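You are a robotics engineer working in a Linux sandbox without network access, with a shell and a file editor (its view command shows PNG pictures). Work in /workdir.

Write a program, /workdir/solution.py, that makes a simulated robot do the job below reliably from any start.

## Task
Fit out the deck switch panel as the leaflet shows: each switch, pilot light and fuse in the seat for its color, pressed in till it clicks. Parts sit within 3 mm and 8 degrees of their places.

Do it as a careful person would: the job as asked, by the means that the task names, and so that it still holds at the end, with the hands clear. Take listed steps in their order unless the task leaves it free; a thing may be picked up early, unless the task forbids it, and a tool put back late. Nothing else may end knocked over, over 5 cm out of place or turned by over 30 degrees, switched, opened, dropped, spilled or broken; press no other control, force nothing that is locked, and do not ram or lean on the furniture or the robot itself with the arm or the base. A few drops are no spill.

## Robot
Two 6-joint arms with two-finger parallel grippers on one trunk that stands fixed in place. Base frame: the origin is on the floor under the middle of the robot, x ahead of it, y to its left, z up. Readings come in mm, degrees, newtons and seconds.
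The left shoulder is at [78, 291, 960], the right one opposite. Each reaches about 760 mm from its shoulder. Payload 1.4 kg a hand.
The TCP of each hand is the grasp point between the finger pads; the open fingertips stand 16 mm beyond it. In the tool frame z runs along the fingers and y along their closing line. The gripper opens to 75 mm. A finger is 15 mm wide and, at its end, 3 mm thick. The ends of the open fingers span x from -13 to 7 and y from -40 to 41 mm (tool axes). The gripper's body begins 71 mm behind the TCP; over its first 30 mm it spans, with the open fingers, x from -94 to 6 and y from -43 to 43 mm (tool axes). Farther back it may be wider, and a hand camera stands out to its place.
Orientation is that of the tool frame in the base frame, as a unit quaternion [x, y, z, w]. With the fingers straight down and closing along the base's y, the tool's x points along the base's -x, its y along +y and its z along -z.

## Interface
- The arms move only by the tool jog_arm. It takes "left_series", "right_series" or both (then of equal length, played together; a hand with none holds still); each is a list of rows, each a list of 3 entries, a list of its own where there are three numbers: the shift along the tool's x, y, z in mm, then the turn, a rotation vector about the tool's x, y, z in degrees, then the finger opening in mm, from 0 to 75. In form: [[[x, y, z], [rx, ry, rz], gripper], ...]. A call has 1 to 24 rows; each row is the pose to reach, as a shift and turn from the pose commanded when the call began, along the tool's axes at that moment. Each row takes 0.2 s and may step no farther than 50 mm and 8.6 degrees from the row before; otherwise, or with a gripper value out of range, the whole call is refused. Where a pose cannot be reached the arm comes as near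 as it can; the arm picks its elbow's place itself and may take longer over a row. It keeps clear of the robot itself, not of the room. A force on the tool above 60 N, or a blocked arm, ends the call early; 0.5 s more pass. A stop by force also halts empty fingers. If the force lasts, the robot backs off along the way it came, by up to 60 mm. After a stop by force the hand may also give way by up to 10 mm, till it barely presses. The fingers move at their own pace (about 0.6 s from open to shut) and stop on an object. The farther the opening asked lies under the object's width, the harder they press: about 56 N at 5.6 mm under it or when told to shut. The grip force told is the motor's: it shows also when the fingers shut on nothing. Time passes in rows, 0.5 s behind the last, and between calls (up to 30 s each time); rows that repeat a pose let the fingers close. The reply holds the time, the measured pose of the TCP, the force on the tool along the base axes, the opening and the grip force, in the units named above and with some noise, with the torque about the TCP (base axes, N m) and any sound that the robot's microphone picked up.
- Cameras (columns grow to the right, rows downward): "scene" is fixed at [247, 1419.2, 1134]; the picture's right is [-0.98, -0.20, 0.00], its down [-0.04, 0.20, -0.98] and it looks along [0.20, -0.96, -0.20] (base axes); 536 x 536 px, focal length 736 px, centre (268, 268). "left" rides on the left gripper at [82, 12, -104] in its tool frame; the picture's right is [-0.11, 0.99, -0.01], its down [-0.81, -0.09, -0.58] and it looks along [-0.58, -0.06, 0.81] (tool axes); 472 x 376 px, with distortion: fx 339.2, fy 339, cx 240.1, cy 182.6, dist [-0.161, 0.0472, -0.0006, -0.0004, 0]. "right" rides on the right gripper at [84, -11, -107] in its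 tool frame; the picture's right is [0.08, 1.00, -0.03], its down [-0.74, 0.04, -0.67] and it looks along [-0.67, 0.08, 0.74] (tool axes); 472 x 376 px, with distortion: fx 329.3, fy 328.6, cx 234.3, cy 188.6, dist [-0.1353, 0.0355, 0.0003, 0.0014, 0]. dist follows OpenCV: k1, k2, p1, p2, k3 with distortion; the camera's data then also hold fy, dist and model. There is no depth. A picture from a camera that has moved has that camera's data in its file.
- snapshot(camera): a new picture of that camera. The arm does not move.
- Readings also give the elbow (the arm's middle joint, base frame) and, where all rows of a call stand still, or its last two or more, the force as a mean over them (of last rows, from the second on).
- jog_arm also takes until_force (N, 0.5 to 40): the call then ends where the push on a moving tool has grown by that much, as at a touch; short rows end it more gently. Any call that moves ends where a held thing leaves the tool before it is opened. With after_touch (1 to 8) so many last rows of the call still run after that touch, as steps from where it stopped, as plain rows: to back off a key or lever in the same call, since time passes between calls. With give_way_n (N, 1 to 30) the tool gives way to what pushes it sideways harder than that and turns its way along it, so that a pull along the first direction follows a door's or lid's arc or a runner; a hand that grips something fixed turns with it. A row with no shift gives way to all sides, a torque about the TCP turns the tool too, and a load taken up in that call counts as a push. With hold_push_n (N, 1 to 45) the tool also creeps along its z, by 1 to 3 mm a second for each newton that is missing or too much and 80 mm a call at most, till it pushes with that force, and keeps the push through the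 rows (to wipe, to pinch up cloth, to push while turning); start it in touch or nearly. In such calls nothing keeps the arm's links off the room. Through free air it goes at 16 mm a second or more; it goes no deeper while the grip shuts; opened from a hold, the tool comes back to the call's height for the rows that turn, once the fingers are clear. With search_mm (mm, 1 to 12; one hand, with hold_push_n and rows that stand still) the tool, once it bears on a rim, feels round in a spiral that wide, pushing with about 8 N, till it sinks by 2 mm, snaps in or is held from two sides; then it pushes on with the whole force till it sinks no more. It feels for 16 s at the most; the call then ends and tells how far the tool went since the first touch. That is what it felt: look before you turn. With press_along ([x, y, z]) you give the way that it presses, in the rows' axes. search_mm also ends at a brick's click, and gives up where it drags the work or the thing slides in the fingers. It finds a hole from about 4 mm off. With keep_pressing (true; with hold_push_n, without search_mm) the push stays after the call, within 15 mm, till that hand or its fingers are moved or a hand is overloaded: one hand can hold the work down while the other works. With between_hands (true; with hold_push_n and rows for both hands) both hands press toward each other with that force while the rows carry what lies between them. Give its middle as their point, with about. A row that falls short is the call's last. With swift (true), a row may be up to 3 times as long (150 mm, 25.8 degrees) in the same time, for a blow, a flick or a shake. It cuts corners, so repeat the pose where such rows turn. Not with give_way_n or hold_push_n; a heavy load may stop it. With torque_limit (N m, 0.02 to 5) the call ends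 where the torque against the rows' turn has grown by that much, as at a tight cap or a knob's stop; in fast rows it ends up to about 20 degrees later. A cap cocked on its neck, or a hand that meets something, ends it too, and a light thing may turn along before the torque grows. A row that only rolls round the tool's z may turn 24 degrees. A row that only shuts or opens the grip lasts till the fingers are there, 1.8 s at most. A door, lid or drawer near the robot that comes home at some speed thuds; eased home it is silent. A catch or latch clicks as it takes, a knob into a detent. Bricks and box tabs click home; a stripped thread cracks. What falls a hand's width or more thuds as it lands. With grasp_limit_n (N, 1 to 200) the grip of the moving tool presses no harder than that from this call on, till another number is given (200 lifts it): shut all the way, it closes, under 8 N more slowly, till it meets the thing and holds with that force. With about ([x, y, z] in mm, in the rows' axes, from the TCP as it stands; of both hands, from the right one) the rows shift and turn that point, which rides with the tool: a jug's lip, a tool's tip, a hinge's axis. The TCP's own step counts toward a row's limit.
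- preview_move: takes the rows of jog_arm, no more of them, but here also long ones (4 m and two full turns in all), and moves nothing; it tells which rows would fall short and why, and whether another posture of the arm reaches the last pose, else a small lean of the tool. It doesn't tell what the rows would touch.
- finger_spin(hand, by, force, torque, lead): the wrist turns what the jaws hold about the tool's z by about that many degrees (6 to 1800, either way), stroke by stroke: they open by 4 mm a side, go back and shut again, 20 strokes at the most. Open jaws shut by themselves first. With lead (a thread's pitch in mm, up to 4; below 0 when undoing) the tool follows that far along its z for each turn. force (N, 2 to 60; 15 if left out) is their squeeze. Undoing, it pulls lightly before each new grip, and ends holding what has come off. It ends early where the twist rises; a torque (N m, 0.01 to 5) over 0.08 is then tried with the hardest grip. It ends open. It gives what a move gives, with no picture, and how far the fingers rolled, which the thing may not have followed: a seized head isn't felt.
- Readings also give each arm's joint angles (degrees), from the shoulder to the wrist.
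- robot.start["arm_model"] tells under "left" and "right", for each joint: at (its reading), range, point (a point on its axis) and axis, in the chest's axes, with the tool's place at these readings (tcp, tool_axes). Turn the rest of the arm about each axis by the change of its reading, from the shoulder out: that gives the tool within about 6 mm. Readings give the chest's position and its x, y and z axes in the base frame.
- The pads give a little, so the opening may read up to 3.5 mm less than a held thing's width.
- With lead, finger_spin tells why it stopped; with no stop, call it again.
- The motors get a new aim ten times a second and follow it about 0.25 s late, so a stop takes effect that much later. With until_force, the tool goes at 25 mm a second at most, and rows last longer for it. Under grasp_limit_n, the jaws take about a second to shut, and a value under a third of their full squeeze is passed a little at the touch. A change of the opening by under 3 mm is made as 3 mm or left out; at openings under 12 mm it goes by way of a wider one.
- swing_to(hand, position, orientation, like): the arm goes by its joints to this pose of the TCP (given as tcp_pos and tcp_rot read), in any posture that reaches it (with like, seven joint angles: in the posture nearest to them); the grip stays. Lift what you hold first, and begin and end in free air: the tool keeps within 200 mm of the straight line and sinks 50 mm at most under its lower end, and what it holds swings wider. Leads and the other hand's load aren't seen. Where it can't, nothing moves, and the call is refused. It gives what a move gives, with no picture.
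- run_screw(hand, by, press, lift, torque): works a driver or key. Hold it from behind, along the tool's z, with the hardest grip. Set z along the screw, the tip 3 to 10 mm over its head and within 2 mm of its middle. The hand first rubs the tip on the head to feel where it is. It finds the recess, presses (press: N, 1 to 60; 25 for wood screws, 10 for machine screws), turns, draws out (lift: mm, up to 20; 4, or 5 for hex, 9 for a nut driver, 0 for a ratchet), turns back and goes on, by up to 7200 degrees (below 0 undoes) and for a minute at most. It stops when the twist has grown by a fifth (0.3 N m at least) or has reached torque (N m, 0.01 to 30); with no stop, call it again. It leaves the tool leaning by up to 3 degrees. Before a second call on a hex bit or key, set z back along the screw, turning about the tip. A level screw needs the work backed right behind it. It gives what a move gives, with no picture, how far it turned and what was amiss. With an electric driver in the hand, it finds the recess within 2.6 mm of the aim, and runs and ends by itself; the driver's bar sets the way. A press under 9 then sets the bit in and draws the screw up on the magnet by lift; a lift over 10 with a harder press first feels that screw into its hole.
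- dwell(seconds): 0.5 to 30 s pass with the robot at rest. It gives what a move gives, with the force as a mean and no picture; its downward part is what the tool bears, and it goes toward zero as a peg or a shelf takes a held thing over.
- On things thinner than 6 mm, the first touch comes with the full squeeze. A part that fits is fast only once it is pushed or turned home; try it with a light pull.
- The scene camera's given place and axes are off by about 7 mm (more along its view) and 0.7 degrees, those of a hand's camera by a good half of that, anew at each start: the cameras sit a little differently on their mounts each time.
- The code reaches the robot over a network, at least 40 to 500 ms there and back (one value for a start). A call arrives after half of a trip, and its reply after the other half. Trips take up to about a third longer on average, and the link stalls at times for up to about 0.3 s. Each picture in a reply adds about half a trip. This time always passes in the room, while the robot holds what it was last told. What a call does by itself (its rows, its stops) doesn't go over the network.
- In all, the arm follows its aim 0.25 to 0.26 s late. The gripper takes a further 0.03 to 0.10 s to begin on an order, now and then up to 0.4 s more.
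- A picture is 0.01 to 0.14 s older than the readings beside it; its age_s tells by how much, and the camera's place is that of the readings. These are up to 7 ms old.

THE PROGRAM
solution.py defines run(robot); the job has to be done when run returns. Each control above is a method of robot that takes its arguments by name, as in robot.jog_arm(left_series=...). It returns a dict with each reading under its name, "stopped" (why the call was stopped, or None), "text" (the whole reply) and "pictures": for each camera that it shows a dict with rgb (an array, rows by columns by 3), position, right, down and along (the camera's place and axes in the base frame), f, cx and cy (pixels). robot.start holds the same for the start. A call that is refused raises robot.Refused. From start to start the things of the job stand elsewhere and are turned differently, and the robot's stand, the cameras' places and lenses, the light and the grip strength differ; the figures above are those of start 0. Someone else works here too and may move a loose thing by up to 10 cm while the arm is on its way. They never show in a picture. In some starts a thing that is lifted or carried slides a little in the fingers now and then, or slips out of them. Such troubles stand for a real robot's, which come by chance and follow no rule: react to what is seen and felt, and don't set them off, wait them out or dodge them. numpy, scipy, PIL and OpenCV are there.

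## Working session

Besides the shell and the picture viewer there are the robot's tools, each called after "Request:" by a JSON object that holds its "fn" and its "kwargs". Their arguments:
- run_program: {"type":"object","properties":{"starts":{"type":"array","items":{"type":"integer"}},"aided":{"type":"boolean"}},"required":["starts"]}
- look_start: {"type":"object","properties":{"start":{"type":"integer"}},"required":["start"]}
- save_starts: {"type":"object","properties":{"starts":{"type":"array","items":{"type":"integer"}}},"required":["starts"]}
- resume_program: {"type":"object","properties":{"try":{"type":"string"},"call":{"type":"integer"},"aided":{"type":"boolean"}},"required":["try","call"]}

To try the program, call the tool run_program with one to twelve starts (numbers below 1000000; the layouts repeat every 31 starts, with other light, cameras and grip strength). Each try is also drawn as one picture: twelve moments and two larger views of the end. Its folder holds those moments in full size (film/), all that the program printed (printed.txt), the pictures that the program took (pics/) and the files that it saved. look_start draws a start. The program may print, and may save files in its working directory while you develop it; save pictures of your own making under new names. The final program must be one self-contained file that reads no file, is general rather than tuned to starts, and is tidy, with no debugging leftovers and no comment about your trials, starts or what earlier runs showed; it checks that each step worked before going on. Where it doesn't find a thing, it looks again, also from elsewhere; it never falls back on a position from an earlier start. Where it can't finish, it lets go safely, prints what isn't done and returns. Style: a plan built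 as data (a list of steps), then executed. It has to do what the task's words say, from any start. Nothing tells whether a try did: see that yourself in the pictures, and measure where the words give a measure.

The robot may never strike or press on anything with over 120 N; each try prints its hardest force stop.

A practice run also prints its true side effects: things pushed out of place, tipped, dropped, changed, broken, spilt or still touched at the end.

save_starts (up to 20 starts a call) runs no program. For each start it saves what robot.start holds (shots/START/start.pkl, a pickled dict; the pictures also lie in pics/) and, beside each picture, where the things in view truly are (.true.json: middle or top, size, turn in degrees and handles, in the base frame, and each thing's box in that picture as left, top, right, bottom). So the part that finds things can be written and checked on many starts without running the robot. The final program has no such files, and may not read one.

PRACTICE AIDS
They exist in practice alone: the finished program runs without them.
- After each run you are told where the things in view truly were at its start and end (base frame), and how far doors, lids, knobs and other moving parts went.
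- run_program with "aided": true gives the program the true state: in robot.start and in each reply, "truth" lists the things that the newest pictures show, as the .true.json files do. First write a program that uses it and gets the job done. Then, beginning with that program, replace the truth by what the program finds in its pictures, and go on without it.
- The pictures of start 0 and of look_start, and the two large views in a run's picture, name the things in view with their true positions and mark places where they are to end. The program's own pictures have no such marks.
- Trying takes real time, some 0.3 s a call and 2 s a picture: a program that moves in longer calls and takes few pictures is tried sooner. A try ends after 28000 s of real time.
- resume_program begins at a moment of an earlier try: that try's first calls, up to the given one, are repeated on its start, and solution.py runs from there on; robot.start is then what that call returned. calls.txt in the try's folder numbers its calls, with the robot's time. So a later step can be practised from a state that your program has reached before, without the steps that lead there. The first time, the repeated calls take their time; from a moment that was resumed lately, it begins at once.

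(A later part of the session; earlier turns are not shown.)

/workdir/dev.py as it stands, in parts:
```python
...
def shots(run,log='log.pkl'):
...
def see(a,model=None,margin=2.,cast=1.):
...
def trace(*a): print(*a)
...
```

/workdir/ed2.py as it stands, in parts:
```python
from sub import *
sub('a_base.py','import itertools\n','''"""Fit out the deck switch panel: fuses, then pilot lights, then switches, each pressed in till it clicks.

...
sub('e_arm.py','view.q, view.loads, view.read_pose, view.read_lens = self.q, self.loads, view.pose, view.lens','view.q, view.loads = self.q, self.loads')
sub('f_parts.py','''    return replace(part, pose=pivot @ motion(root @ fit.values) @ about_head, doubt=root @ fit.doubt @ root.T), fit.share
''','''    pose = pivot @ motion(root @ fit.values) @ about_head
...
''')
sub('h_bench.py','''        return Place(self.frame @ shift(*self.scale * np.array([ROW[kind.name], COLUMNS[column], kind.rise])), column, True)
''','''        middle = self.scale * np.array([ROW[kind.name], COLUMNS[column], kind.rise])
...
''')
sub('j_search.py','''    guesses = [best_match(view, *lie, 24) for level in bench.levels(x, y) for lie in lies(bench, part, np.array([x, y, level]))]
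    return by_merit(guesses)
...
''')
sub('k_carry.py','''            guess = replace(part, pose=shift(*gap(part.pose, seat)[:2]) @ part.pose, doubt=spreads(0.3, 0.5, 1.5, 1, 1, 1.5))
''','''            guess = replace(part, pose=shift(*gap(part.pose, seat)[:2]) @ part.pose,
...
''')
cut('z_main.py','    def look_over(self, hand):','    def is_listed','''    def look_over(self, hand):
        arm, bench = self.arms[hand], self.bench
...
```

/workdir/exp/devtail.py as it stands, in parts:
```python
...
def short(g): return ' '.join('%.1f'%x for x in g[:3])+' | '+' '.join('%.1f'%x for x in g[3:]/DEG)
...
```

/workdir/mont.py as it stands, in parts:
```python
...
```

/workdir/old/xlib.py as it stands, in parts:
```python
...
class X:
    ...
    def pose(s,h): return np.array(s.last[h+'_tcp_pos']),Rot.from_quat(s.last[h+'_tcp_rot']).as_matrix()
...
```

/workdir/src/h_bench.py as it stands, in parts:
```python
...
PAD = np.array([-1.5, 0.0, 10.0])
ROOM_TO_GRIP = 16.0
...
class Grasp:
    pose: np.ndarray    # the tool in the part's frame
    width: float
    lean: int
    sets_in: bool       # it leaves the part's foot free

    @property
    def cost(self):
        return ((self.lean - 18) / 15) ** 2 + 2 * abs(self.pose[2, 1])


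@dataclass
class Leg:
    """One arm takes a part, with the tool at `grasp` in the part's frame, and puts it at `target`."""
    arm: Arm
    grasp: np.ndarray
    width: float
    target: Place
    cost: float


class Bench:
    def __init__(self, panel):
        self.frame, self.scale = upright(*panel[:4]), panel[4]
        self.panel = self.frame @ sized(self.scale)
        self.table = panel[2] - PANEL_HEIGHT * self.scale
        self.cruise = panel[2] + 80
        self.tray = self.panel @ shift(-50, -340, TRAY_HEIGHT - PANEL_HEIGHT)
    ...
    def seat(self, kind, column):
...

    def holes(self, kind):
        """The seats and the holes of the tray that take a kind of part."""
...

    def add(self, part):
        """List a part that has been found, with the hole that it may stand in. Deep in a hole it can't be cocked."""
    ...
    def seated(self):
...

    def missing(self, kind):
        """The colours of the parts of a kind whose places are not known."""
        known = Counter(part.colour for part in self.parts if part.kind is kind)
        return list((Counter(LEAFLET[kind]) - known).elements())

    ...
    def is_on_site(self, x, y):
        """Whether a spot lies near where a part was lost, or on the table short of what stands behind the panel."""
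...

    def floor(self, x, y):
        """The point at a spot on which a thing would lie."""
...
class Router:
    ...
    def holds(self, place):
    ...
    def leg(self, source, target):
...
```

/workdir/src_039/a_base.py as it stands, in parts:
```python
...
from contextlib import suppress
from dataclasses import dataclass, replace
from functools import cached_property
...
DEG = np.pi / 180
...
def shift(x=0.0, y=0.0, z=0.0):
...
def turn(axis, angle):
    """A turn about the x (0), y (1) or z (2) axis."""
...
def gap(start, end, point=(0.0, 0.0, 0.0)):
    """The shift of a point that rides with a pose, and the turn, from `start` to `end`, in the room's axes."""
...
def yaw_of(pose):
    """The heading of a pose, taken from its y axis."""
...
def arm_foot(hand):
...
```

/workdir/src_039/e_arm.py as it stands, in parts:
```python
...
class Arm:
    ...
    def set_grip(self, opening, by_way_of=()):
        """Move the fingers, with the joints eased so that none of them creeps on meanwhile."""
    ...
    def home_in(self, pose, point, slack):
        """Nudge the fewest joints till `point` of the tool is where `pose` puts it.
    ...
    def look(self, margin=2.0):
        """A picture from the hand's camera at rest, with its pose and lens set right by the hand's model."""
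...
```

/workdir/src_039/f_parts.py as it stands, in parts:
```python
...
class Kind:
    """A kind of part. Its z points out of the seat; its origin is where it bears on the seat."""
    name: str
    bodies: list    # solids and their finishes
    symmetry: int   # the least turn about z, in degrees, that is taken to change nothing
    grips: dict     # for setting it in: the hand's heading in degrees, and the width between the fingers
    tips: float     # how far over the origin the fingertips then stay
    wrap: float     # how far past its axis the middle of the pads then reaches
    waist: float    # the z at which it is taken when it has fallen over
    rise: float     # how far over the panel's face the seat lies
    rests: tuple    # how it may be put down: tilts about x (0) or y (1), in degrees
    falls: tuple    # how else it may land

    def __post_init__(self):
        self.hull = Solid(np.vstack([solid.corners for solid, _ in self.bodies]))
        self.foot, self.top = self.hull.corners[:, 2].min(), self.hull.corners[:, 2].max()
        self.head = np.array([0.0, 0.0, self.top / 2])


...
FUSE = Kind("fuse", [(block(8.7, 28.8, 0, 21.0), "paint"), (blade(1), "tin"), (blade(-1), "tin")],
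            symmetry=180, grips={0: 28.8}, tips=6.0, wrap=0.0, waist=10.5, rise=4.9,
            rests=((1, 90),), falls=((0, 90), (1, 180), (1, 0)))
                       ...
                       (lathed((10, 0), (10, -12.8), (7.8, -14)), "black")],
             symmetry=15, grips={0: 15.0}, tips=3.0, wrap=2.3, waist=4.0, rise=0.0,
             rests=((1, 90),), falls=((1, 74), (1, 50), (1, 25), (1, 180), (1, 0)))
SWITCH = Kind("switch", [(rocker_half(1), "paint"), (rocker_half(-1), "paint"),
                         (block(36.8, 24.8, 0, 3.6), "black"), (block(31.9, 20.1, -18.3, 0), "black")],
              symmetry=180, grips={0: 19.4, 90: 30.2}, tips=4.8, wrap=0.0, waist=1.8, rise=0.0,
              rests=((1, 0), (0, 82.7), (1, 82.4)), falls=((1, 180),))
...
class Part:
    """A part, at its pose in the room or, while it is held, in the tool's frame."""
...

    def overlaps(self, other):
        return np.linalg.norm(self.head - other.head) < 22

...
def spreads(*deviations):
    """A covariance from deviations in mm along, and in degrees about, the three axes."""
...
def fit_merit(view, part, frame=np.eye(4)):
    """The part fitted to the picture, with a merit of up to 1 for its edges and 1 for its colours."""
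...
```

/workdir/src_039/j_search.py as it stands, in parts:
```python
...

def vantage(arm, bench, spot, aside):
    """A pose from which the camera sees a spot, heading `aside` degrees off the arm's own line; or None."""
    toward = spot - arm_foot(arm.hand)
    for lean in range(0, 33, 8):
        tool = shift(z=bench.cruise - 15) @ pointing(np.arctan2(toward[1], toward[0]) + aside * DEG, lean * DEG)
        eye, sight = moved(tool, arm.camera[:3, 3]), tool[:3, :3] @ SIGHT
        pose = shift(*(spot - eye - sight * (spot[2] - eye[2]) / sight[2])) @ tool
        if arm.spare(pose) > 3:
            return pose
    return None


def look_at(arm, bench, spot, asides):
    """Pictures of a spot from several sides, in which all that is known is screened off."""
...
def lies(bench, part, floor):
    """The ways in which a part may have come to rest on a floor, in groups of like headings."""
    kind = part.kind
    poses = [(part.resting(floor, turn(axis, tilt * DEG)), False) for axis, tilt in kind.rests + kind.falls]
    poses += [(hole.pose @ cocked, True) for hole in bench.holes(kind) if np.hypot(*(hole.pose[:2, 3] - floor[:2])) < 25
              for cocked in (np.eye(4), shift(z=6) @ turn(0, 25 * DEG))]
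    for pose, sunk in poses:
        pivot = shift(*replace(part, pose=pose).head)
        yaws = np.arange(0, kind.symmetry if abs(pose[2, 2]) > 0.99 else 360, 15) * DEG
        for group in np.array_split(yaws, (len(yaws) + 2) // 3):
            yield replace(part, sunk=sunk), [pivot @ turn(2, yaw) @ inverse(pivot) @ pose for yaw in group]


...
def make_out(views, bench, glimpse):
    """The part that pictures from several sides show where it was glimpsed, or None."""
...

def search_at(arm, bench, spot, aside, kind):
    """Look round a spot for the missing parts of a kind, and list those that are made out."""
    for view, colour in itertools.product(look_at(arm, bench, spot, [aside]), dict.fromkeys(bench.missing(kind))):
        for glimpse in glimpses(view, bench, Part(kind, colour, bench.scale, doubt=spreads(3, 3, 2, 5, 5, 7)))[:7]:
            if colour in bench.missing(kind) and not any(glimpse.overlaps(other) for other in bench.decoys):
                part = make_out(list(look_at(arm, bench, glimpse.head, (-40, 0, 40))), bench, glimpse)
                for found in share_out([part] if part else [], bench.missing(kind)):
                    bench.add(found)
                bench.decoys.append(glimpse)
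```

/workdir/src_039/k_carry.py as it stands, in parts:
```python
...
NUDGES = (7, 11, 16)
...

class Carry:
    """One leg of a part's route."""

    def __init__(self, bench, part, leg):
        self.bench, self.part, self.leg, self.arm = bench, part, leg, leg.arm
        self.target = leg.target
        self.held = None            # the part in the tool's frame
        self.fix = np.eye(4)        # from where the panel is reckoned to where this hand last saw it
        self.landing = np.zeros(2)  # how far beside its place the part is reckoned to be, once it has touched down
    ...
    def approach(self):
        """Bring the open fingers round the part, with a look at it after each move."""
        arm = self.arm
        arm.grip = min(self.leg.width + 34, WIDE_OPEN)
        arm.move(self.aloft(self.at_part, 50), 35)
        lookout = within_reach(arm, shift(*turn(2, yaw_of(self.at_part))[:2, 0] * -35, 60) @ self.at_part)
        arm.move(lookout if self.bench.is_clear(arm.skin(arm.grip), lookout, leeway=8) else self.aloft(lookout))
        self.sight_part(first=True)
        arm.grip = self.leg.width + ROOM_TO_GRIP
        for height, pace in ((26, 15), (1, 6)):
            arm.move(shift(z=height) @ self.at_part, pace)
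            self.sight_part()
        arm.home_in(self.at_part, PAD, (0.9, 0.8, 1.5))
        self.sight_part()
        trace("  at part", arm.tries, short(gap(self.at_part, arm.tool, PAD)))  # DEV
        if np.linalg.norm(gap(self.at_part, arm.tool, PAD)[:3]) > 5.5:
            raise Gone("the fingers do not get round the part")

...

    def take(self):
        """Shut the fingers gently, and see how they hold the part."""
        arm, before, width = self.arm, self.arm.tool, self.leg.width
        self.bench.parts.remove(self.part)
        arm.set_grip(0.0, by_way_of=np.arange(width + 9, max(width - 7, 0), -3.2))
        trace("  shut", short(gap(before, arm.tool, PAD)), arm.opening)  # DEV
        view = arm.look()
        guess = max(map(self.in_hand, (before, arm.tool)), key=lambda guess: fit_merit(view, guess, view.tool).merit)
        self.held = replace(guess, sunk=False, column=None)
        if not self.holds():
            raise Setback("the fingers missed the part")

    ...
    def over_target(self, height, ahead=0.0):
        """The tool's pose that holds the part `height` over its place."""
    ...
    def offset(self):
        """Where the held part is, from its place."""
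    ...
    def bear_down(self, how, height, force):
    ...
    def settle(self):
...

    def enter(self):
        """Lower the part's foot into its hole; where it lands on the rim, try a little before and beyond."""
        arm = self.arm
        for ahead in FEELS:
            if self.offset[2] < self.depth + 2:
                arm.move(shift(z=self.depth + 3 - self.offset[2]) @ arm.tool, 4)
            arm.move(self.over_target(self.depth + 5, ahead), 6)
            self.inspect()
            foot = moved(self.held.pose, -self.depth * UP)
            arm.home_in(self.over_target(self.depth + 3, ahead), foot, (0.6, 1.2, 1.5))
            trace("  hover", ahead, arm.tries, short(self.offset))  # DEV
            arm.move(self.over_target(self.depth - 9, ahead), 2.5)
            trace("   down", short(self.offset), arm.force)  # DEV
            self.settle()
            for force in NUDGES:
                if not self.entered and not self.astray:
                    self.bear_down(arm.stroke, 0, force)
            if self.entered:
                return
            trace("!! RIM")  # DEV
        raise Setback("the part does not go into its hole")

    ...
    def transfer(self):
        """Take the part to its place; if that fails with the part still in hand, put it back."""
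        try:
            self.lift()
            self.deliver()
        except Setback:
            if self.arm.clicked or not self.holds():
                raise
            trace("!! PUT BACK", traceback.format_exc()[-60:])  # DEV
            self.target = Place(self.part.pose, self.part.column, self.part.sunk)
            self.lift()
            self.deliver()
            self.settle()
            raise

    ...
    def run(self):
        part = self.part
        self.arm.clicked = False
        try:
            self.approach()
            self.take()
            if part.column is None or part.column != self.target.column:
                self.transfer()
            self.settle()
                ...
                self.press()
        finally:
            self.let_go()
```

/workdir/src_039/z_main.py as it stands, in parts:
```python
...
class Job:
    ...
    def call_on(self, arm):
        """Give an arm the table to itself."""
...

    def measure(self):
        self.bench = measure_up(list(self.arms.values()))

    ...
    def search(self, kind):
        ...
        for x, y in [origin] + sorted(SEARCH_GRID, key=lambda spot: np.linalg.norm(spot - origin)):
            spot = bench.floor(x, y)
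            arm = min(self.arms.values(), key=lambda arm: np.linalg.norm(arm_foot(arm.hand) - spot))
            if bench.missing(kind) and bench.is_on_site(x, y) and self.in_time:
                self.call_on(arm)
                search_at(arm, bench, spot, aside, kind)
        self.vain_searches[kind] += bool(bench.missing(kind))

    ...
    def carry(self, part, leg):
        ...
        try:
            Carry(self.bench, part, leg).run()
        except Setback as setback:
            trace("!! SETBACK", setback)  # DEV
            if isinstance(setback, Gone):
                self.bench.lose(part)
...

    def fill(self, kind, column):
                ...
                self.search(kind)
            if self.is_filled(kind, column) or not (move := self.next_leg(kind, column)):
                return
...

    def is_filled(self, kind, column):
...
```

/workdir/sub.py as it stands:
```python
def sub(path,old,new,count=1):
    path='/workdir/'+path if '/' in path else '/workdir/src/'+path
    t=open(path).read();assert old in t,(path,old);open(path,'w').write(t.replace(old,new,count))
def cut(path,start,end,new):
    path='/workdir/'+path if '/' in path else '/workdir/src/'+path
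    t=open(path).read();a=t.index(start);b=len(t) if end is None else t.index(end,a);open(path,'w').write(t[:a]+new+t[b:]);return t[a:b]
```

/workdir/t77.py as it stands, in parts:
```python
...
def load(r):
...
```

View /workdir/v/a.png

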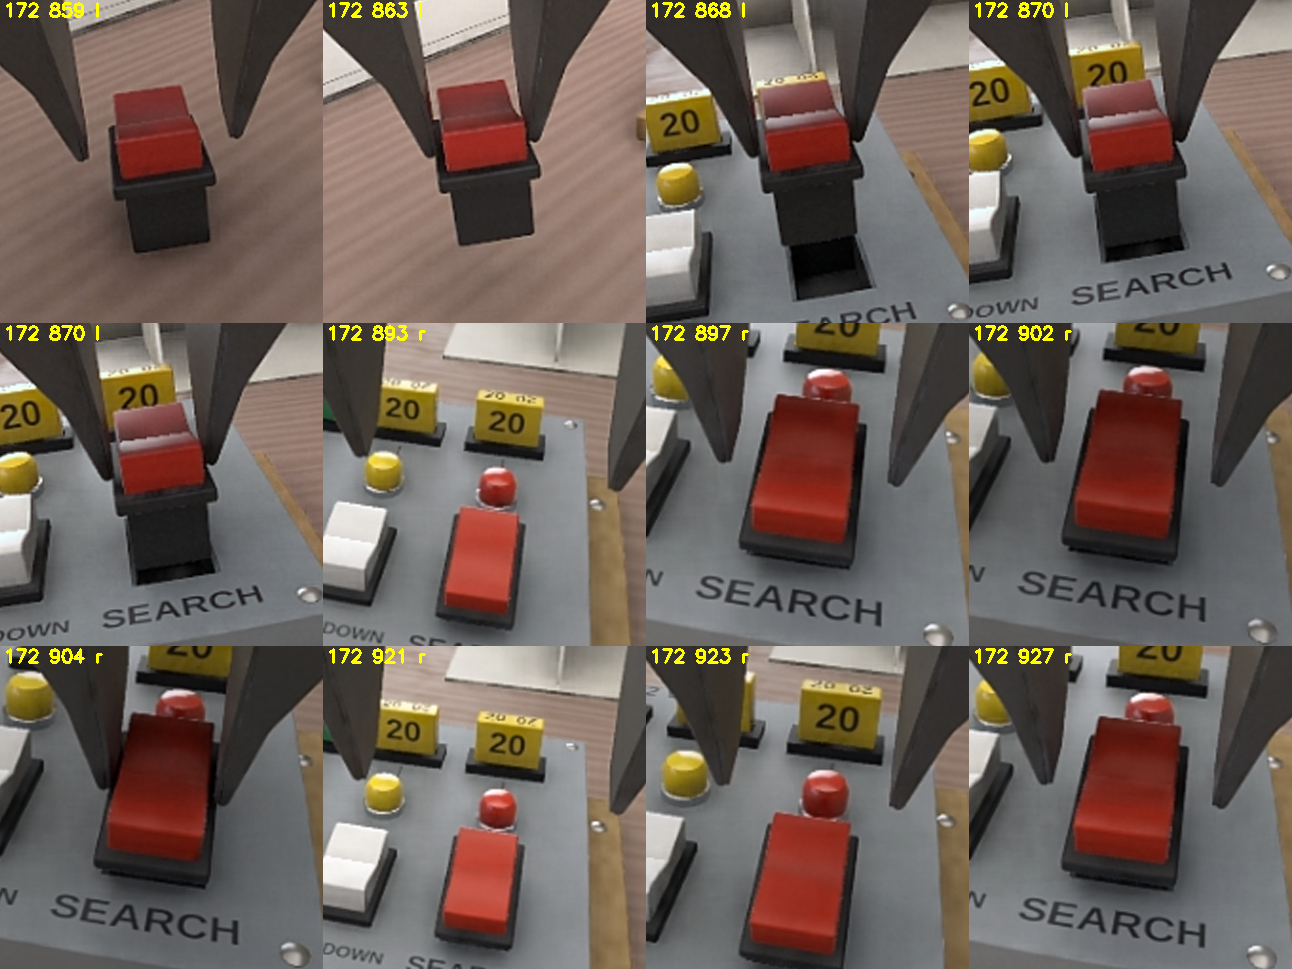

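```bash
cd /workdir && cat > t95.py <<'E'
import glob,re,sys,numpy as np
np.set_printoptions(precision=1,suppress=True,linewidth=200)
rows=[]
for d in sorted(sum((glob.glob('runs/%s*'%p) for p in sys.argv[1:]),[])):
    if d.endswith('037_start150'): continue
    cur=None
    for l in open(d+'/trace.txt'):
        m=re.match(r'#(\d+) (\w+) (fuse|light|switch) (\d) .*\] ([lr]) w(\d+) lean(-?\d+)',l)
        if m: cur=dict(run=d[5:8]+'_'+d[14:],i=int(m[1]),kind=m[3],hand=m[5],w=int(m[6]),lean=int(m[7]),z=[]);rows.append(cur)
        if cur is None: continue
        t=l.split()
        if t[1:3]==['at','part']: cur['at']=float(t[6])
        if t[1]=='shut': cur['shut']=float(t[4]);cur['op']=float(t[-1])
        if t[1]=='held' and 'held' not in cur: cur['held']=float(t[7]);cur['op2']=float(t[4])
        if t[1:3]==['push','3']: cur['p']=np.array(t[5:8],float)
        if t[1:3]==['stroke','16']: cur['s']=np.array(t[5:8],float)
for k in ('fuse','light','switch'):
    R=[r for r in rows if r['kind']==k and 'op' in r and 'held' in r];d=np.array([r['op']-r['w'] for r in R]);P=[0,1,5,50,95,99,100]
    print(k,len(R),'excess',np.percentile(d,P),'z at',np.percentile([r['at']+r['shut'] for r in R],P),'held z',np.percentile([r['held'] for r in R],P))
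    print('   settle z',np.percentile([r['p'][2] for r in R if 's' in r],P),'after 16',np.percentile([r['s'][2] for r in R if 's' in r],P))
    for r in R:
        if r['op']-r['w']>(1.6 if k!='light' else 1.0): print('     ',r['run'],r['i'],r['lean'],r['w'],r['op'],r['op2'],r['at'],r['shut'],r['held'],r.get('p'))
E
python t95.py 032 035 036 037 039 040 041
cat > t96.py <<'E'
exec(open('/workdir/dev.py').read())
run='041_start172';panel,st,_=pickle.load(open(f'runs/{run}/state.pkl','rb'));S={a.i:a for a in shots(run)};b=Bench(panel);seat=b.seat(SWITCH,5).pose
for i in (893,895,897,921,927):
    a=S[i];v=see(a,st[a.hand][0],2,st[a.hand][2]);o=[]
    for t in (-24,-16,-8,0,8,16):
        f=fit_merit(v,Part(SWITCH,'red',panel[4],seat@turn(1,t*DEG)@shift(z=9),spreads(1,1,1.5,4,4,1.5),sunk=True))
        o.append('%d>%s:%.2f'%(t,(gap(seat,f.pose)/[1,1,1,DEG,DEG,DEG])[[0,2,4]].round(),f.merit))
    print(i,*o)
E
python t96.py
```

```text
fuse 571 excess [-1.2 -1.  -1.  -0.6  0.   0.1  0.3] z at [-5.8 -3.  -1.5  0.   1.8  2.8  4. ] held z [-13.8  -2.6  -1.3   0.2   1.9   3.7   6. ]
   settle z [-1.7 -0.7  3.4  5.   6.2  7.   7.8] after 16 [-1.4 -1.2 -0.8  3.4  5.  11.4 12.4]
light 376 excess [-2.3 -2.  -1.7 -0.7  0.8  1.1  1.2] z at [-2.5 -1.9 -1.3  0.2  2.5  3.9  7.8] held z [-7.6 -2.5 -1.3  0.1  1.8  2.4  2.7]
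   settle z [-3.3 -0.9 -0.5  0.4  1.5  4.4  7.4] after 16 [-3.7 -2.2 -1.5 -0.5  0.8  4.  12.7]
      032_137 597 38 15 16.1 16.0 0.3 -1.4 2.4 [-0.3 -0.3  0.4]
      037_145 473 42 15 16.1 16.1 -1.0 -0.7 1.7 [-0.3  0.1  0.6]
      037_153 911 32 16 17.1 17.1 -1.4 -0.0 1.9 [ 0.1 -0.6  1. ]
      039_181 493 40 15 16.1 16.1 -0.4 -1.2 1.7 [ 0.7 -0.3  0.3]
      040_155 712 28 16 17.1 17.1 -0.7 -0.3 -0.2 [ 2.3  1.7 -2. ]
      040_158 487 26 16 17.2 17.2 -1.4 -0.2 1.7 [0.2 0.3 0.4]
      040_161 581 30 14 15.2 15.2 -0.9 -0.7 1.7 [-0.2  0.1 -0.1]
      041_165 450 30 14 15.2 15.2 -0.9 0.1 2.1 [0.3 0.3 0.7]
switch 371 excess [-1.4 -1.3 -1.2 -0.8 -0.1  4.5  4.8] z at [-3.  -2.3 -0.9  0.   1.1  2.7  4.5] held z [-5.8 -1.5 -0.7  0.2  1.1  2.4  4.6]
   settle z [-0.6  0.4  0.6  1.3  1.8  2.1  7.7] after 16 [-1.  -0.7 -0.3  0.8  1.7  1.9  7.2]
      032_134 927 28 18 22.7 22.7 -2.8 -0.0 3.1 [-0.3 -0.1  1.1]
      032_139 867 36 19 23.0 23.0 -3.0 -0.0 3.2 [-0.7  0.3  1.8]
      032_142 1182 22 19 23.7 19.2 -2.0 -0.4 0.7 [-0.2  0.1  1.3]
      037_149 849 38 20 24.4 24.4 -0.3 -1.1 2.2 [-0.6  0.3  1. ]
      037_151 818 38 19 22.6 22.6 -1.1 0.1 2.0 [-1.4 -0.2  0.9]
      037_54321 841 38 19 23.6 23.6 -0.1 4.6 2.1 [0.7 0.1 1.4]
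      039_150 733 34 20 24.3 24.3 -1.6 -0.9 2.6 [0.  0.1 1. ]
      039_181 821 34 20 23.9 23.9 0.5 -1.0 2.2 [ 0.1 -0.1  1.1]
      040_54321 856 38 19 23.8 23.8 0.5 2.4 4.6 [-0.   0.7  1.1]
      040_777777 929 34 19 23.5 23.5 -1.0 -0.5 1.9 [-1.7  0.9 -0.6]
      041_169 781 30 21 25.0 25.0 -1.1 -1.1 2.1 [-0.2  0.3  1.4]
      041_172 849 30 18 21.8 21.8 -1.1 -1.0 2.3 [-2.9  1.5  7.7]
893 -24>[ -4.  10. -20.]:1.79 -16>[ -3.   9. -18.]:1.78 -8>[-1. 10. -7.]:1.47 0>[-0.  9. -5.]:1.43 8>[1. 9. 9.]:1.29 16>[ 2.  9. 19.]:1.18
895 -24>[ -5.   9. -23.]:1.53 -16>[ -4.  10. -18.]:1.78 -8>[-1. 10. -8.]:1.35 0>[-0.  9. -5.]:1.26 8>[ 1.  9. 10.]:1.14 16>[ 2.  8. 16.]:1.11
897 -24>[ -4.  10. -21.]:1.65 -16>[ -3.  10. -19.]:1.72 -8>[ -2.   9. -12.]:1.55 0>[-1.  9. -2.]:1.33 8>[ 1. 10. 11.]:1.19 16>[ 3.  9. 10.]:1.15
921 -24>[ -4.  10. -19.]:1.79 -16>[ -3.   9. -18.]:1.76 -8>[-1. 10. -6.]:1.47 0>[-0.  9. -5.]:1.50 8>[1. 9. 9.]:1.27 16>[ 2.  8. 13.]:1.31
927 -24>[ -4.  10. -25.]:1.48 -16>[ -3.  11. -18.]:1.80 -8>[ -2.  10. -11.]:1.53 0>[-0. 10. -1.]:1.28 8>[2. 9. 5.]:1.17 16>[ 3. 10. 11.]:1.11
```

```bash
cd /workdir && cat > t97.py <<'E'
import pickle
exec(open('t95.py').read().split("for k in ('fuse'")[0])
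sc={}
for k,W in (('fuse',[28.8]),('light',[15]),('switch',[19.4]),('switch',[30.2])):
    E=[]
    for r in rows:
        if r['kind']!=k or 'op' not in r: continue
        s=sc.setdefault(r['run'],0) or pickle.load(open('runs/%s_start%s/state.pkl'%tuple(r['run'].split('_')),'rb'))[0][4];sc[r['run']]=s
        if abs(W[0]*s-r['w'])<.6: E.append(r['op']-W[0]*s)
    h,e=np.histogram(np.clip(E,-2.4,2.9),np.arange(-2.5,3.1,.25));print(k,W,' '.join('%.2f:%d'%(a,b) for a,b in zip(e,h) if b))
E
python t97.py 037 039 040 041
```

```text
fuse [28.8] -1.00:7 -0.75:153 -0.50:169 -0.25:22 0.00:2
light [15] -2.50:1 -2.00:2 -1.75:9 -1.50:16 -1.25:62 -1.00:22 -0.75:5 -0.50:12 -0.25:3 0.00:26 0.25:33 0.50:27 0.75:14 1.00:2
switch [19.4] -1.25:2 -1.00:92 -0.75:118 -0.50:1 2.75:10
switch [30.2] -0.25:4 0.00:2
```

```bash
cd /workdir && rm -rf src_041 && cp -r src src_041 && cat > ed3.py <<'E'
from sub import *
sub('f_parts.py','''    rests: tuple ''','''    travel: float   # how far over its place it waits to be pressed in
    rests: tuple ''')
sub('f_parts.py','waist=10.5, rise=4.9,','waist=10.5, rise=4.9, travel=5.3,')
sub('f_parts.py','waist=4.0, rise=0.0,','waist=4.0, rise=0.0, travel=0.6,')
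sub('f_parts.py','tips=4.8, wrap=0.0, waist=1.8, rise=0.0,','tips=5.3, wrap=0.0, waist=1.8, rise=0.0, travel=1.3,')

sub('k_carry.py','''class Carry:''','''class Stuck(Setback):
    """A part has stuck half way into its hole."""


class Carry:''')
cut('k_carry.py','    def take(self):','        view = arm.look()\n        guess = max','''    def shut(self):
        """Shut the fingers gently, and tell where the hand was before."""
        arm, before, width = self.arm, self.arm.tool, self.leg.width
        arm.set_grip(0.0, by_way_of=np.arange(width + 9, max(width - 7, 0), -3.2))
        trace("  shut", short(gap(before, arm.tool, PAD)), arm.opening)  # DEV
        return before

    def take(self):
        """Grip the part, anew and higher if the fingers catch its wider rim, and see how they hold it."""
        arm = self.arm
        self.bench.parts.remove(self.part)
        before = self.shut()
        for higher in (1.2, 2.4):
            if arm.opening > self.leg.width + 2 and not self.part.fallen:
                trace("!! REGRIP")  # DEV
                arm.set_grip(self.leg.width + ROOM_TO_GRIP)
                arm.home_in(shift(z=higher) @ self.at_part, PAD, (0.9, 0.8, 1.5))
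                before = self.shut()
''')
cut('k_carry.py','    def enter(self):','        arm = self.arm\n        for ahead','''    @property
    def stuck(self):
        return not self.arm.clicked and self.offset[2] > self.part.kind.travel + 2.5

    def ease_in(self):
        """Where the part has cocked in its hole, bring its head back over the hole, so that it rights itself."""
        for force in NUDGES:
            if self.stuck:
                trace("!! COCKED")  # DEV
                righted = shift(*-0.3 * self.offset[:2]) @ self.over_target(self.offset[2] + 2)
                self.arm.home_in(righted, self.held.head, (0.8, 1.5, 2.0))
                trace("  righted", self.arm.tries, short(self.offset))  # DEV
                self.settle()
            if self.stuck:
                self.bear_down(self.arm.stroke, 0, force)
        if self.stuck:
            raise Stuck("the part has stuck in its hole")

    def enter(self):
        """Lower the part's foot into its hole; where it lands on the rim, try a little before and beyond."""
''')
sub('k_carry.py','''            if self.entered:
                return
''','''            if self.entered:
                self.ease_in()
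                return
''')
sub('k_carry.py','''        except Setback:
            if self.arm.clicked or not self.holds():
''','''        except Setback as setback:
            if isinstance(setback, Stuck) or self.arm.clicked or not self.holds():
''')
sub('k_carry.py','''            if part.column is None or part.column != self.target.column:
''','''            if part.column is None or part.column != self.target.column or part.cocked:
''')
sub('f_parts.py','''    def overlaps(self''','''    @property
    def cocked(self):
        return self.pose[2, 2] < 0.995

    def overlaps(self''')
sub('j_search.py','''    poses += [(hole.pose @ cocked, True) for hole in bench.holes(kind) if np.hypot(*(hole.pose[:2, 3] - floor[:2])) < 25
              for cocked in (np.eye(4), shift(z=6) @ turn(0, 25 * DEG))]
''','''    poses += [(hole.pose @ stance, True) for hole in bench.holes(kind) if np.hypot(*(hole.pose[:2, 3] - floor[:2])) < 25
              for stance in STANCES]
''')
sub('j_search.py','''

def vantage(''','''SIDES = (-40, 0, 40)                    # the headings from which a part is made out, in degrees
STANCES = (np.eye(4), shift(z=6) @ turn(0, 25 * DEG), shift(z=9) @ turn(1, 16 * DEG))   # of a part in a hole
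UNSURE = spreads(3, 3, 2, 5, 5, 7)


def vantage(''')
sub('j_search.py','doubt=spreads(3, 3, 2, 5, 5, 7)))','doubt=UNSURE))')
sub('j_search.py','glimpse.head, (-40, 0, 40))','glimpse.head, SIDES)')
sub('j_search.py','''def search_at(''','''def look_again(arm, bench, part):
    """Make out anew how a listed part stands."""
    others = copy(bench)
    others.parts = [other for other in bench.parts if other is not part]
    if found := make_out(list(look_at(arm, others, part.head, SIDES)), others, replace(part, doubt=UNSURE)):
        bench.parts.remove(part)
        bench.add(replace(found, colour=part.colour))


def search_at(''')
sub('a_base.py','from dataclasses','from copy import copy\nfrom dataclasses')
sub('h_bench.py','''    def missing(self, kind):''','''    def is_proud(self, part):
        """Whether a part stands higher in its seat than one that waits to be pressed in."""
        return gap(self.seat(part.kind, part.column).pose, part.pose)[2] > part.kind.travel + 2.5

    def missing(self, kind):''')
sub('z_main.py','''            if self.is_filled(kind, column) or not (move''','''            occupant = self.bench.seated().get((kind.name, column))
            if occupant and self.bench.is_proud(occupant) and not occupant.cocked:
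                look_again(self.call_nearest(occupant.head), self.bench, occupant)
            if self.is_filled(kind, column) or not (move''')
sub('z_main.py','''            spot = bench.floor(x, y)
            arm = min(self.arms.values(), key=lambda arm: np.linalg.norm(arm_foot(arm.hand) - spot))
            if bench.missing(kind) and bench.is_on_site(x, y) and self.in_time:
                self.call_on(arm)
                search_at(arm, bench, spot, aside, kind)
''','''            if bench.missing(kind) and bench.is_on_site(x, y) and self.in_time:
                spot = bench.floor(x, y)
                search_at(self.call_nearest(spot), bench, spot, aside, kind)
''')
sub('z_main.py','''    def measure(self):''','''    def call_nearest(self, spot):
        arm = min(self.arms.values(), key=lambda arm: np.linalg.norm(arm_foot(arm.hand) - spot))
        self.call_on(arm)
        return arm

    def measure(self):''')
E
python ed3.py; echo "RESUME='041_start172/ck886.pkl'" > exp/r.py; python build.py exp/r.py; ls runs/041_start172/ck8*; sed -n 884,889p runs/041_start172/calls.txt; cat exp/f1.py
```

```text
2210 lines
runs/041_start172/ck815.pkl
runs/041_start172/ck849.pkl
runs/041_start172/ck886.pkl
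884 1525.8 s jog_arm
885 1528.7 s jog_arm
886 1530.5 s jog_arm
887 1531.5 s swing_to
888 1536.9 s jog_arm
889 1538.1 s jog_arm
_lift=Carry.lift;_n=Counter();_rng=None;PDROP=globals().get('PDROP',0.6)
def lift(s):
    global _rng
    _rng=_rng or np.random.default_rng(int(s.bench.scale*1e4))
    p=s.part
    if p.fallen or p.column is not None or _n[p.kind]>=5 or _rng.random()>PDROP: return _lift(s)
    _n[p.kind]+=1
    s.arm.move(shift(z=s.depth+10)@s.arm.tool,6);s.sight_held(s.arm.look())
    s.arm.move(within_reach(s.arm,shift(*_rng.normal(0,3,2),_rng.uniform(3,30))@s.arm.tool),15)
    trace('!! INJECT',p.kind.name,p.colour,s.arm.tool[:3,3])
    s.arm.set_grip(s.leg.width+8);s.arm.set_grip(0.);raise Setback('injected')
Carry.lift=lift
```

Request:
{"fn": "resume_program", "kwargs": {"try": "041_start172", "call": 886}}

```text
start 172: the program ran to its end; ended at 1636 s after 62 calls; force stops 1, the hardest at 60 N; side effects: none; picture: runs/042_start172/film.png
truly, at the start (base frame, mm): rocker switch middle [461.0, 361.0, 755.0], turned 83.0 degrees; pilot light middle [489.0, -291.0, 757.0], turned 98.0 degrees; fuse middle [523.0, -198.0, 761.0], turned 115.0 degrees; rocker switch middle [448.0, 455.0, 755.0], turned -127.0 degrees; pilot light middle [472.0, -376.0, 757.0], turned 77.0 degrees; fuse middle [570.0, -176.0, 761.0], turned 115.0 degrees; rocker switch middle [493.0, 258.0, 755.0], turned -107.0 degrees; pilot light middle [442.0, -312.0, 757.0], turned 143.0 degrees; fuse middle [599.0, -240.0, 761.0], turned 115.0 degrees; rocker switch middle [613.0, 336.0, 755.0], turned 49.0 degrees; pilot light middle [518.0, -354.0, 757.0], turned -155.0 degrees; fuse middle [553.0, -261.0, 761.0], turned 111.0 degrees; rocker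 switch middle [571.0, 407.0, 755.0], turned -116.0 degrees; pilot light middle [460.0, -227.0, 757.0], turned 69.0 degrees; fuse middle [582.0, -325.0, 761.0], turned 116.0 degrees; rocker switch middle [372.0, 411.0, 755.0], turned -76.0 degrees
truly, at the end (base frame, mm): rocker switch middle [510.0, 179.0, 780.0], turned 91.0 degrees; pilot light middle [555.0, 92.0, 781.0], turned 145.0 degrees; fuse middle [591.0, 181.0, 790.0], turned 91.0 degrees; rocker switch middle [511.0, 135.0, 780.0], turned -89.0 degrees; pilot light middle [557.0, 4.0, 781.0], turned 123.0 degrees; fuse middle [591.0, 137.0, 790.0], turned 91.0 degrees; rocker switch middle [512.0, 91.0, 780.0], turned -89.0 degrees; pilot light middle [553.0, 180.0, 781.0], turned -172.0 degrees; fuse middle [592.0, 93.0, 790.0], turned 91.0 degrees; rocker switch middle [515.0, -40.0, 780.0], turned 91.0 degrees; pilot light middle [558.0, -40.0, 781.0], turned -123.0 degrees; fuse middle [593.0, 49.0, 790.0], turned 91.0 degrees; rocker switch middle [514.0, 4.0, 780.0], turned -89.0 degrees; pilot light middle [554.0, 136.0, 781.0], turned 101.0 degrees; fuse middle [594.0, 5.0, 790.0], turned 91.0 degrees; rocker switch middle [513.0, 48.0, 780.0], turned -89.0 degrees
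real 98 s cpu 11
```

```bash
cd /workdir && grep -vE "wide|panel 0.00" runs/042_start172/trace.txt | cut -c1-150
```

```text
#17   glimpse red [512.3 -40.  792.9] 1.78 3 [(1.7, 507.0, -40.0, 795.0, 20.0, -1.0, 70.0, True), (1.69, 507.0, -39.0, 795.0, -20.0, 1.0, 70.0, True)]
#17 red switch 6 [506.9 -39.7 794.9] [20. -1. 70.] r w18 lean20 seat6 c5
#21    part 1.72 3.1 -0.2 -3.2 | 0.1 -0.3 0.3
#23    part 1.45 0.0 0.3 0.5 | 0.5 -0.3 0.5
#25    part 1.48 0.1 0.3 0.8 | -0.1 -0.5 -0.5
#30    part 1.62 -0.0 0.1 1.0 | -0.3 -0.4 0.6
#30   at part 4 0.0 -0.4 -1.0 | -0.6 -0.1 -0.7
#31   shut -0.0 0.3 -0.2 | 0.1 0.0 -0.0 21.8
#34    held 1.51 w 21.8 -1.2 -0.1 1.3 | 0.0 0.6 0.1
#38    held 1.82 w 21.8 -1.5 -0.3 2.2 | -0.0 1.2 0.2
#38    panel 1.00 20 0.2 -0.5 -0.1 | 0.0 -0.0 0.0
#40    held 1.71 w 21.8 -1.9 -0.3 2.4 | 0.0 1.4 0.3
#40    panel 1.00 8 0.2 -0.5 -0.1 | 0.0 -0.0 0.0
#41   hover 0 1 0.4 0.3 20.2 | -0.0 0.1 -0.0
#42    down -0.2 1.3 8.0 | 0.4 0.0 -0.1 [-1.4 -0.1  0.3]
#43    push 3 (0.0, 3) -0.3 1.3 4.8 | 0.3 -0.1 -0.2 [-0.8 -1.5  2.6] False
#43 !! COCKED
#51   righted 8 0.4 0.8 6.3 | 0.1 -0.3 -0.0
#52    push 3 (0.0, 3) -0.1 1.2 3.4 | 0.2 -0.1 0.0 [-1.5 -1.2  3.8] False
#53    push 3 (0.0, 3) -0.1 1.2 3.4 | 0.2 -0.1 0.0 [-1.4 -1.5  3.7] False
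#54    stroke 16 (0.0, 15) 0.0 1.3 3.0 | 0.2 -0.0 0.0 [1.7 0.8 7. ] False
#55    stroke 22 (0.0, 20) -0.3 1.5 2.6 | 0.3 0.1 0.0 [-1.5 -1.8  7.1] False
#56    stroke 28 (0.0, 26) -0.6 2.2 1.6 | 0.5 0.2 -0.2 [ 0.4 -0.3  6.3] True
#57    push 0 (0.0, 0) 0.1 2.1 2.7 | 0.4 0.1 -0.1 [1.  0.8 3.9] True
```

```bash
cd /workdir && cat > ed3.py <<'E'
from sub import *
sub('k_carry.py',' + 2 and not self.part.fallen:',' + 2:')
sub('k_carry.py','arm.home_in(shift(z=higher) @ self.at_part, PAD,','arm.home_in(shift(*higher * self.part.pose[:3, 2]) @ self.at_part, PAD,')
E
python ed3.py; cat > exp/g1.py <<'E'
_move=Arm.move;_rng=None;_shut=Carry.shut
SWITCH.tips=2.8
def move(s,pose,pace=25.):
    global _rng
    _rng=_rng or np.random.default_rng(int(abs(s.camera[0,3])*1e4))
    if pace==2.5 and _rng.random()<.65:
        _move(s,shift(z=2)@pose,pace)
        d=_rng.choice([-1,1])*_rng.uniform(3,5.5);trace('!! INJECT %.1f'%d)
        pose=shift(*turn(2,yaw_of(pose))[:2,0]*d)@pose
    _move(s,pose,pace)
def shut(s):
    b=_shut(s)
    if s.arm.opening>s.leg.width+2 and _rng.random()<.65: s.arm.opening=s.leg.width+1.9;trace('!! BEZEL')
    return b
Arm.move=move;Carry.shut=shut
E
python build.py exp/g1.py
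```

```text
2224 lines
```

Request:
{"fn": "run_program", "kwargs": {"starts": [172,169,165,158]}}

```text
start 172: the program ran to its end; ended at 1969 s after 1072 calls; force stops 2, the hardest at 60 N; side effects: none; picture: runs/043_start172/film.png
truly, at the start (base frame, mm): rocker switch middle [461.0, 361.0, 755.0], turned 83.0 degrees; pilot light middle [489.0, -291.0, 757.0], turned 98.0 degrees; fuse middle [523.0, -198.0, 761.0], turned 115.0 degrees; rocker switch middle [448.0, 455.0, 755.0], turned -127.0 degrees; pilot light middle [472.0, -376.0, 757.0], turned 77.0 degrees; fuse middle [570.0, -176.0, 761.0], turned 115.0 degrees; rocker switch middle [493.0, 258.0, 755.0], turned -107.0 degrees; pilot light middle [442.0, -312.0, 757.0], turned 143.0 degrees; fuse middle [599.0, -240.0, 761.0], turned 115.0 degrees; rocker switch middle [613.0, 336.0, 755.0], turned 49.0 degrees; pilot light middle [518.0, -354.0, 757.0], turned -155.0 degrees; fuse middle [553.0, -261.0, 761.0], turned 111.0 degrees; rocker switch middle [571.0, 407.0, 755.0], turned -116.0 degrees; pilot light middle [460.0, -227.0, 757.0], turned 69.0 degrees; fuse middle [582.0, -325.0, 761.0], turned 116.0 degrees; rocker switch middle [372.0, 411.0, 755.0], turned -76.0 degrees
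truly, at the end (base frame, mm): rocker switch middle [510.0, 179.0, 780.0], turned 91.0 degrees; pilot light middle [555.0, 92.0, 781.0], turned 154.0 degrees; fuse middle [590.0, 181.0, 790.0], turned 91.0 degrees; rocker switch middle [511.0, 135.0, 780.0], turned -89.0 degrees; pilot light middle [557.0, 4.0, 781.0], turned 109.0 degrees; fuse middle [591.0, 137.0, 790.0], turned 91.0 degrees; rocker switch middle [512.0, 91.0, 780.0], turned -89.0 degrees; pilot light middle [553.0, 180.0, 781.0], turned 179.0 degrees; fuse middle [592.0, 93.0, 790.0], turned 91.0 degrees; rocker switch middle [515.0, -40.0, 780.0], turned 91.0 degrees; pilot light middle [558.0, -40.0, 781.0], turned -122.0 degrees; fuse middle [593.0, 49.0, 790.0], turned 91.0 degrees; rocker switch middle [514.0, 4.0, 780.0], turned -89.0 degrees; pilot light middle [554.0, 136.0, 781.0], turned 92.0 degrees; fuse middle [594.0, 5.0, 790.0], turned 91.0 degrees; rocker switch middle [513.0, 48.0, 780.0], turned -89.0 degrees
real 1771 s cpu 188

start 169: the program ran to its end; ended at 1731 s after 952 calls; force stops 1, the hardest at 60 N; side effects: none; picture: runs/043_start169/film.png
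truly, at the start (base frame, mm): rocker switch middle [591.0, 492.0, 753.0], turned 62.0 degrees; pilot light middle [473.0, -216.0, 756.0], turned -177.0 degrees; fuse middle [552.0, -219.0, 760.0], turned -93.0 degrees; rocker switch middle [318.0, 370.0, 753.0], turned -114.0 degrees; pilot light middle [476.0, -136.0, 756.0], turned -123.0 degrees; fuse middle [610.0, -222.0, 760.0], turned 87.0 degrees; rocker switch middle [521.0, 401.0, 753.0], turned 103.0 degrees; pilot light middle [414.0, -213.0, 756.0], turned -161.0 degrees; fuse middle [607.0, -301.0, 760.0], turned -93.0 degrees; rocker switch middle [374.0, 286.0, 753.0], turned -123.0 degrees; fuse middle [556.0, -140.0, 760.0], turned -89.0 degrees; rocker switch middle [376.0, 425.0, 753.0], turned -83.0 degrees; pilot light middle [418.0, -133.0, 756.0], turned -81.0 degrees; fuse middle [614.0, -143.0, 760.0], turned 84.0 degrees; rocker switch middle [592.0, 374.0, 753.0], turned -94.0 degrees; pilot light middle [469.0, -295.0, 756.0], turned -107.0 degrees
truly, at the end (base frame, mm): rocker switch middle [496.0, 180.0, 782.0], turned 94.0 degrees; pilot light middle [548.0, 134.0, 784.0], turned -143.0 degrees; fuse middle [584.0, 235.0, 794.0], turned -86.0 degrees; rocker switch middle [493.0, 230.0, 782.0], turned -86.0 degrees; pilot light middle [554.0, 34.0, 784.0], turned -103.0 degrees; fuse middle [587.0, 185.0, 794.0], turned 94.0 degrees; rocker switch middle [505.0, 31.0, 782.0], turned 93.0 degrees; pilot light middle [542.0, 233.0, 784.0], turned -104.0 degrees; fuse middle [590.0, 136.0, 794.0], turned -86.0 degrees; rocker switch middle [502.0, 81.0, 782.0], turned -86.0 degrees; pilot light middle [551.0, 84.0, 784.0], turned 88.0 degrees; fuse middle [593.0, 86.0, 794.0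], turned -86.0 degrees; rocker switch middle [499.0, 131.0, 782.0], turned -87.0 degrees; pilot light middle [545.0, 183.0, 784.0], turned -47.0 degrees; fuse middle [599.0, -13.0, 794.0], turned 94.0 degrees; rocker switch middle [508.0, -19.0, 782.0], turned -86.0 degrees
real 1541 s cpu 66

start 165: the program ran to its end; ended at 1758 s after 933 calls; force stops 0; side effects: none; picture: runs/043_start165/film.png
truly, at the start (base frame, mm): rocker switch middle [533.0, 271.0, 750.0], turned -121.0 degrees; pilot light middle [382.0, -357.0, 752.0], turned -65.0 degrees; fuse middle [532.0, -242.0, 756.0], turned -102.0 degrees; rocker switch middle [458.0, 357.0, 750.0], turned -72.0 degrees; pilot light middle [331.0, -347.0, 752.0], turned 55.0 degrees; fuse middle [504.0, -382.0, 756.0], turned -101.0 degrees; rocker switch middle [595.0, 398.0, 750.0], turned -130.0 degrees; pilot light middle [359.0, -207.0, 752.0], turned -176.0 degrees; fuse middle [481.0, -231.0, 756.0], turned 79.0 degrees; rocker switch middle [410.0, 189.0, 750.0], turned -115.0 degrees; pilot light middle [345.0, -277.0, 752.0], turned 99.0 degrees; fuse middle [453.0, -371.0, 756.0], turned -101.0 degrees; rocker switch middle [627.0, 197.0, 750.0], turned -98.0 degrees; pilot light middle [397.0, -287.0, 752.0], turned -175.0 degrees; fuse middle [467.0, -301.0, 756.0], turned 79.0 degrees; rocker switch middle [632.0, 259.0, 750.0], turned -100.0 degrees
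truly, at the end (base frame, mm): rocker switch middle [547.0, 80.0, 776.0], turned -96.0 degrees; pilot light middle [586.0, 31.0, 778.0], turned -11.0 degrees; fuse middle [633.0, 116.0, 786.0], turned -96.0 degrees; rocker switch middle [552.0, 125.0, 776.0], turned -96.0 degrees; pilot light middle [576.0, -58.0, 778.0], turned 92.0 degrees; fuse middle [629.0, 71.0, 787.0], turned -96.0 degrees; rocker switch middle [533.0, -54.0, 776.0], turned -96.0 degrees; pilot light middle [596.0, 120.0, 778.0], turned -135.0 degrees; fuse middle [624.0, 27.0, 787.0], turned 84.0 degrees; rocker switch middle [537.0, -9.0, 776.0], turned -96.0 degrees; pilot light middle [581.0, -14.0, 778.0], turned 133.0 degrees; fuse middle [619.0, -17.0, 788.0], turned -96.0 degrees; rocker switch middle [542.0, 35.0, 776.0], turned -96.0 degrees; pilot light middle [591.0, 75.0, 778.0], turned -134.0 degrees; fuse middle [614.0, -63.0, 786.0], turned 84.0 degrees; rocker switch middle [528.0, -98.0, 776.0], turned -96.0 degrees
real 1569 s cpu 77

start 158: the program ran to its end; ended at 1916 s after 1004 calls; force stops 0; side effects: none; picture: runs/043_start158/film.png
truly, at the start (base frame, mm): rocker switch middle [644.0, 423.0, 759.0], turned -89.0 degrees; pilot light middle [352.0, -343.0, 761.0], turned 148.0 degrees; fuse middle [558.0, -290.0, 766.0], turned 82.0 degrees; pilot light middle [421.0, -271.0, 761.0], turned 171.0 degrees; fuse middle [569.0, -211.0, 766.0], turned 86.0 degrees; rocker switch middle [368.0, 316.0, 759.0], turned -135.0 degrees; pilot light middle [373.0, -184.0, 761.0], turned -83.0 degrees; fuse middle [511.0, -203.0, 766.0], turned 81.0 degrees; rocker switch middle [518.0, 467.0, 759.0], turned 69.0 degrees; pilot light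 middle [362.0, -263.0, 761.0], turned 67.0 degrees; fuse middle [489.0, -361.0, 766.0], turned 82.0 degrees; rocker switch middle [365.0, 248.0, 759.0], turned -99.0 degrees; pilot light middle [410.0, -351.0, 761.0], turned -139.0 degrees; fuse middle [500.0, -282.0, 766.0], turned 82.0 degrees; rocker switch middle [501.0, 322.0, 759.0], turned -108.0 degrees; pilot light middle [432.0, -192.0, 761.0], turned -62.0 degrees
truly, at the end (base frame, mm): rocker switch middle [519.0, 140.0, 788.0], turned -93.0 degrees; pilot light middle [566.0, 87.0, 789.0], turned -142.0 degrees; fuse middle [614.0, 185.0, 799.0], turned 87.0 degrees; rocker switch middle [522.0, 190.0, 788.0], turned 88.0 degrees; pilot light middle [568.0, 138.0, 789.0], turned -155.0 degrees; fuse middle [611.0, 136.0, 799.0], turned 87.0 degrees; rocker switch middle [512.0, -10.0, 788.0], turned -93.0 degrees; pilot light middle [571.0, 188.0, 789.0], turned -40.0 degrees; fuse middle [609.0, 85.0, 799.0], turned 87.0 degrees; rocker switch middle [509.0, -61.0, 788.0], turned 88.0 degrees; pilot light middle [563.0, 37.0, 789.0], turned 106.0 degrees; fuse middle [606.0, 35.0, 799.0], turned 87.0 degrees; rocker switch middle [517.0, 90.0, 788.0], turned -93.0 degrees; pilot light middle [561.0, -13.0, 789.0], turned -107.0 degrees; fuse middle [604.0, -15.0, 799.0], turned 87.0 degrees; rocker switch middle [514.0, 40.0, 788.0], turned -93.0 degrees
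real 1648 s cpu 72
```

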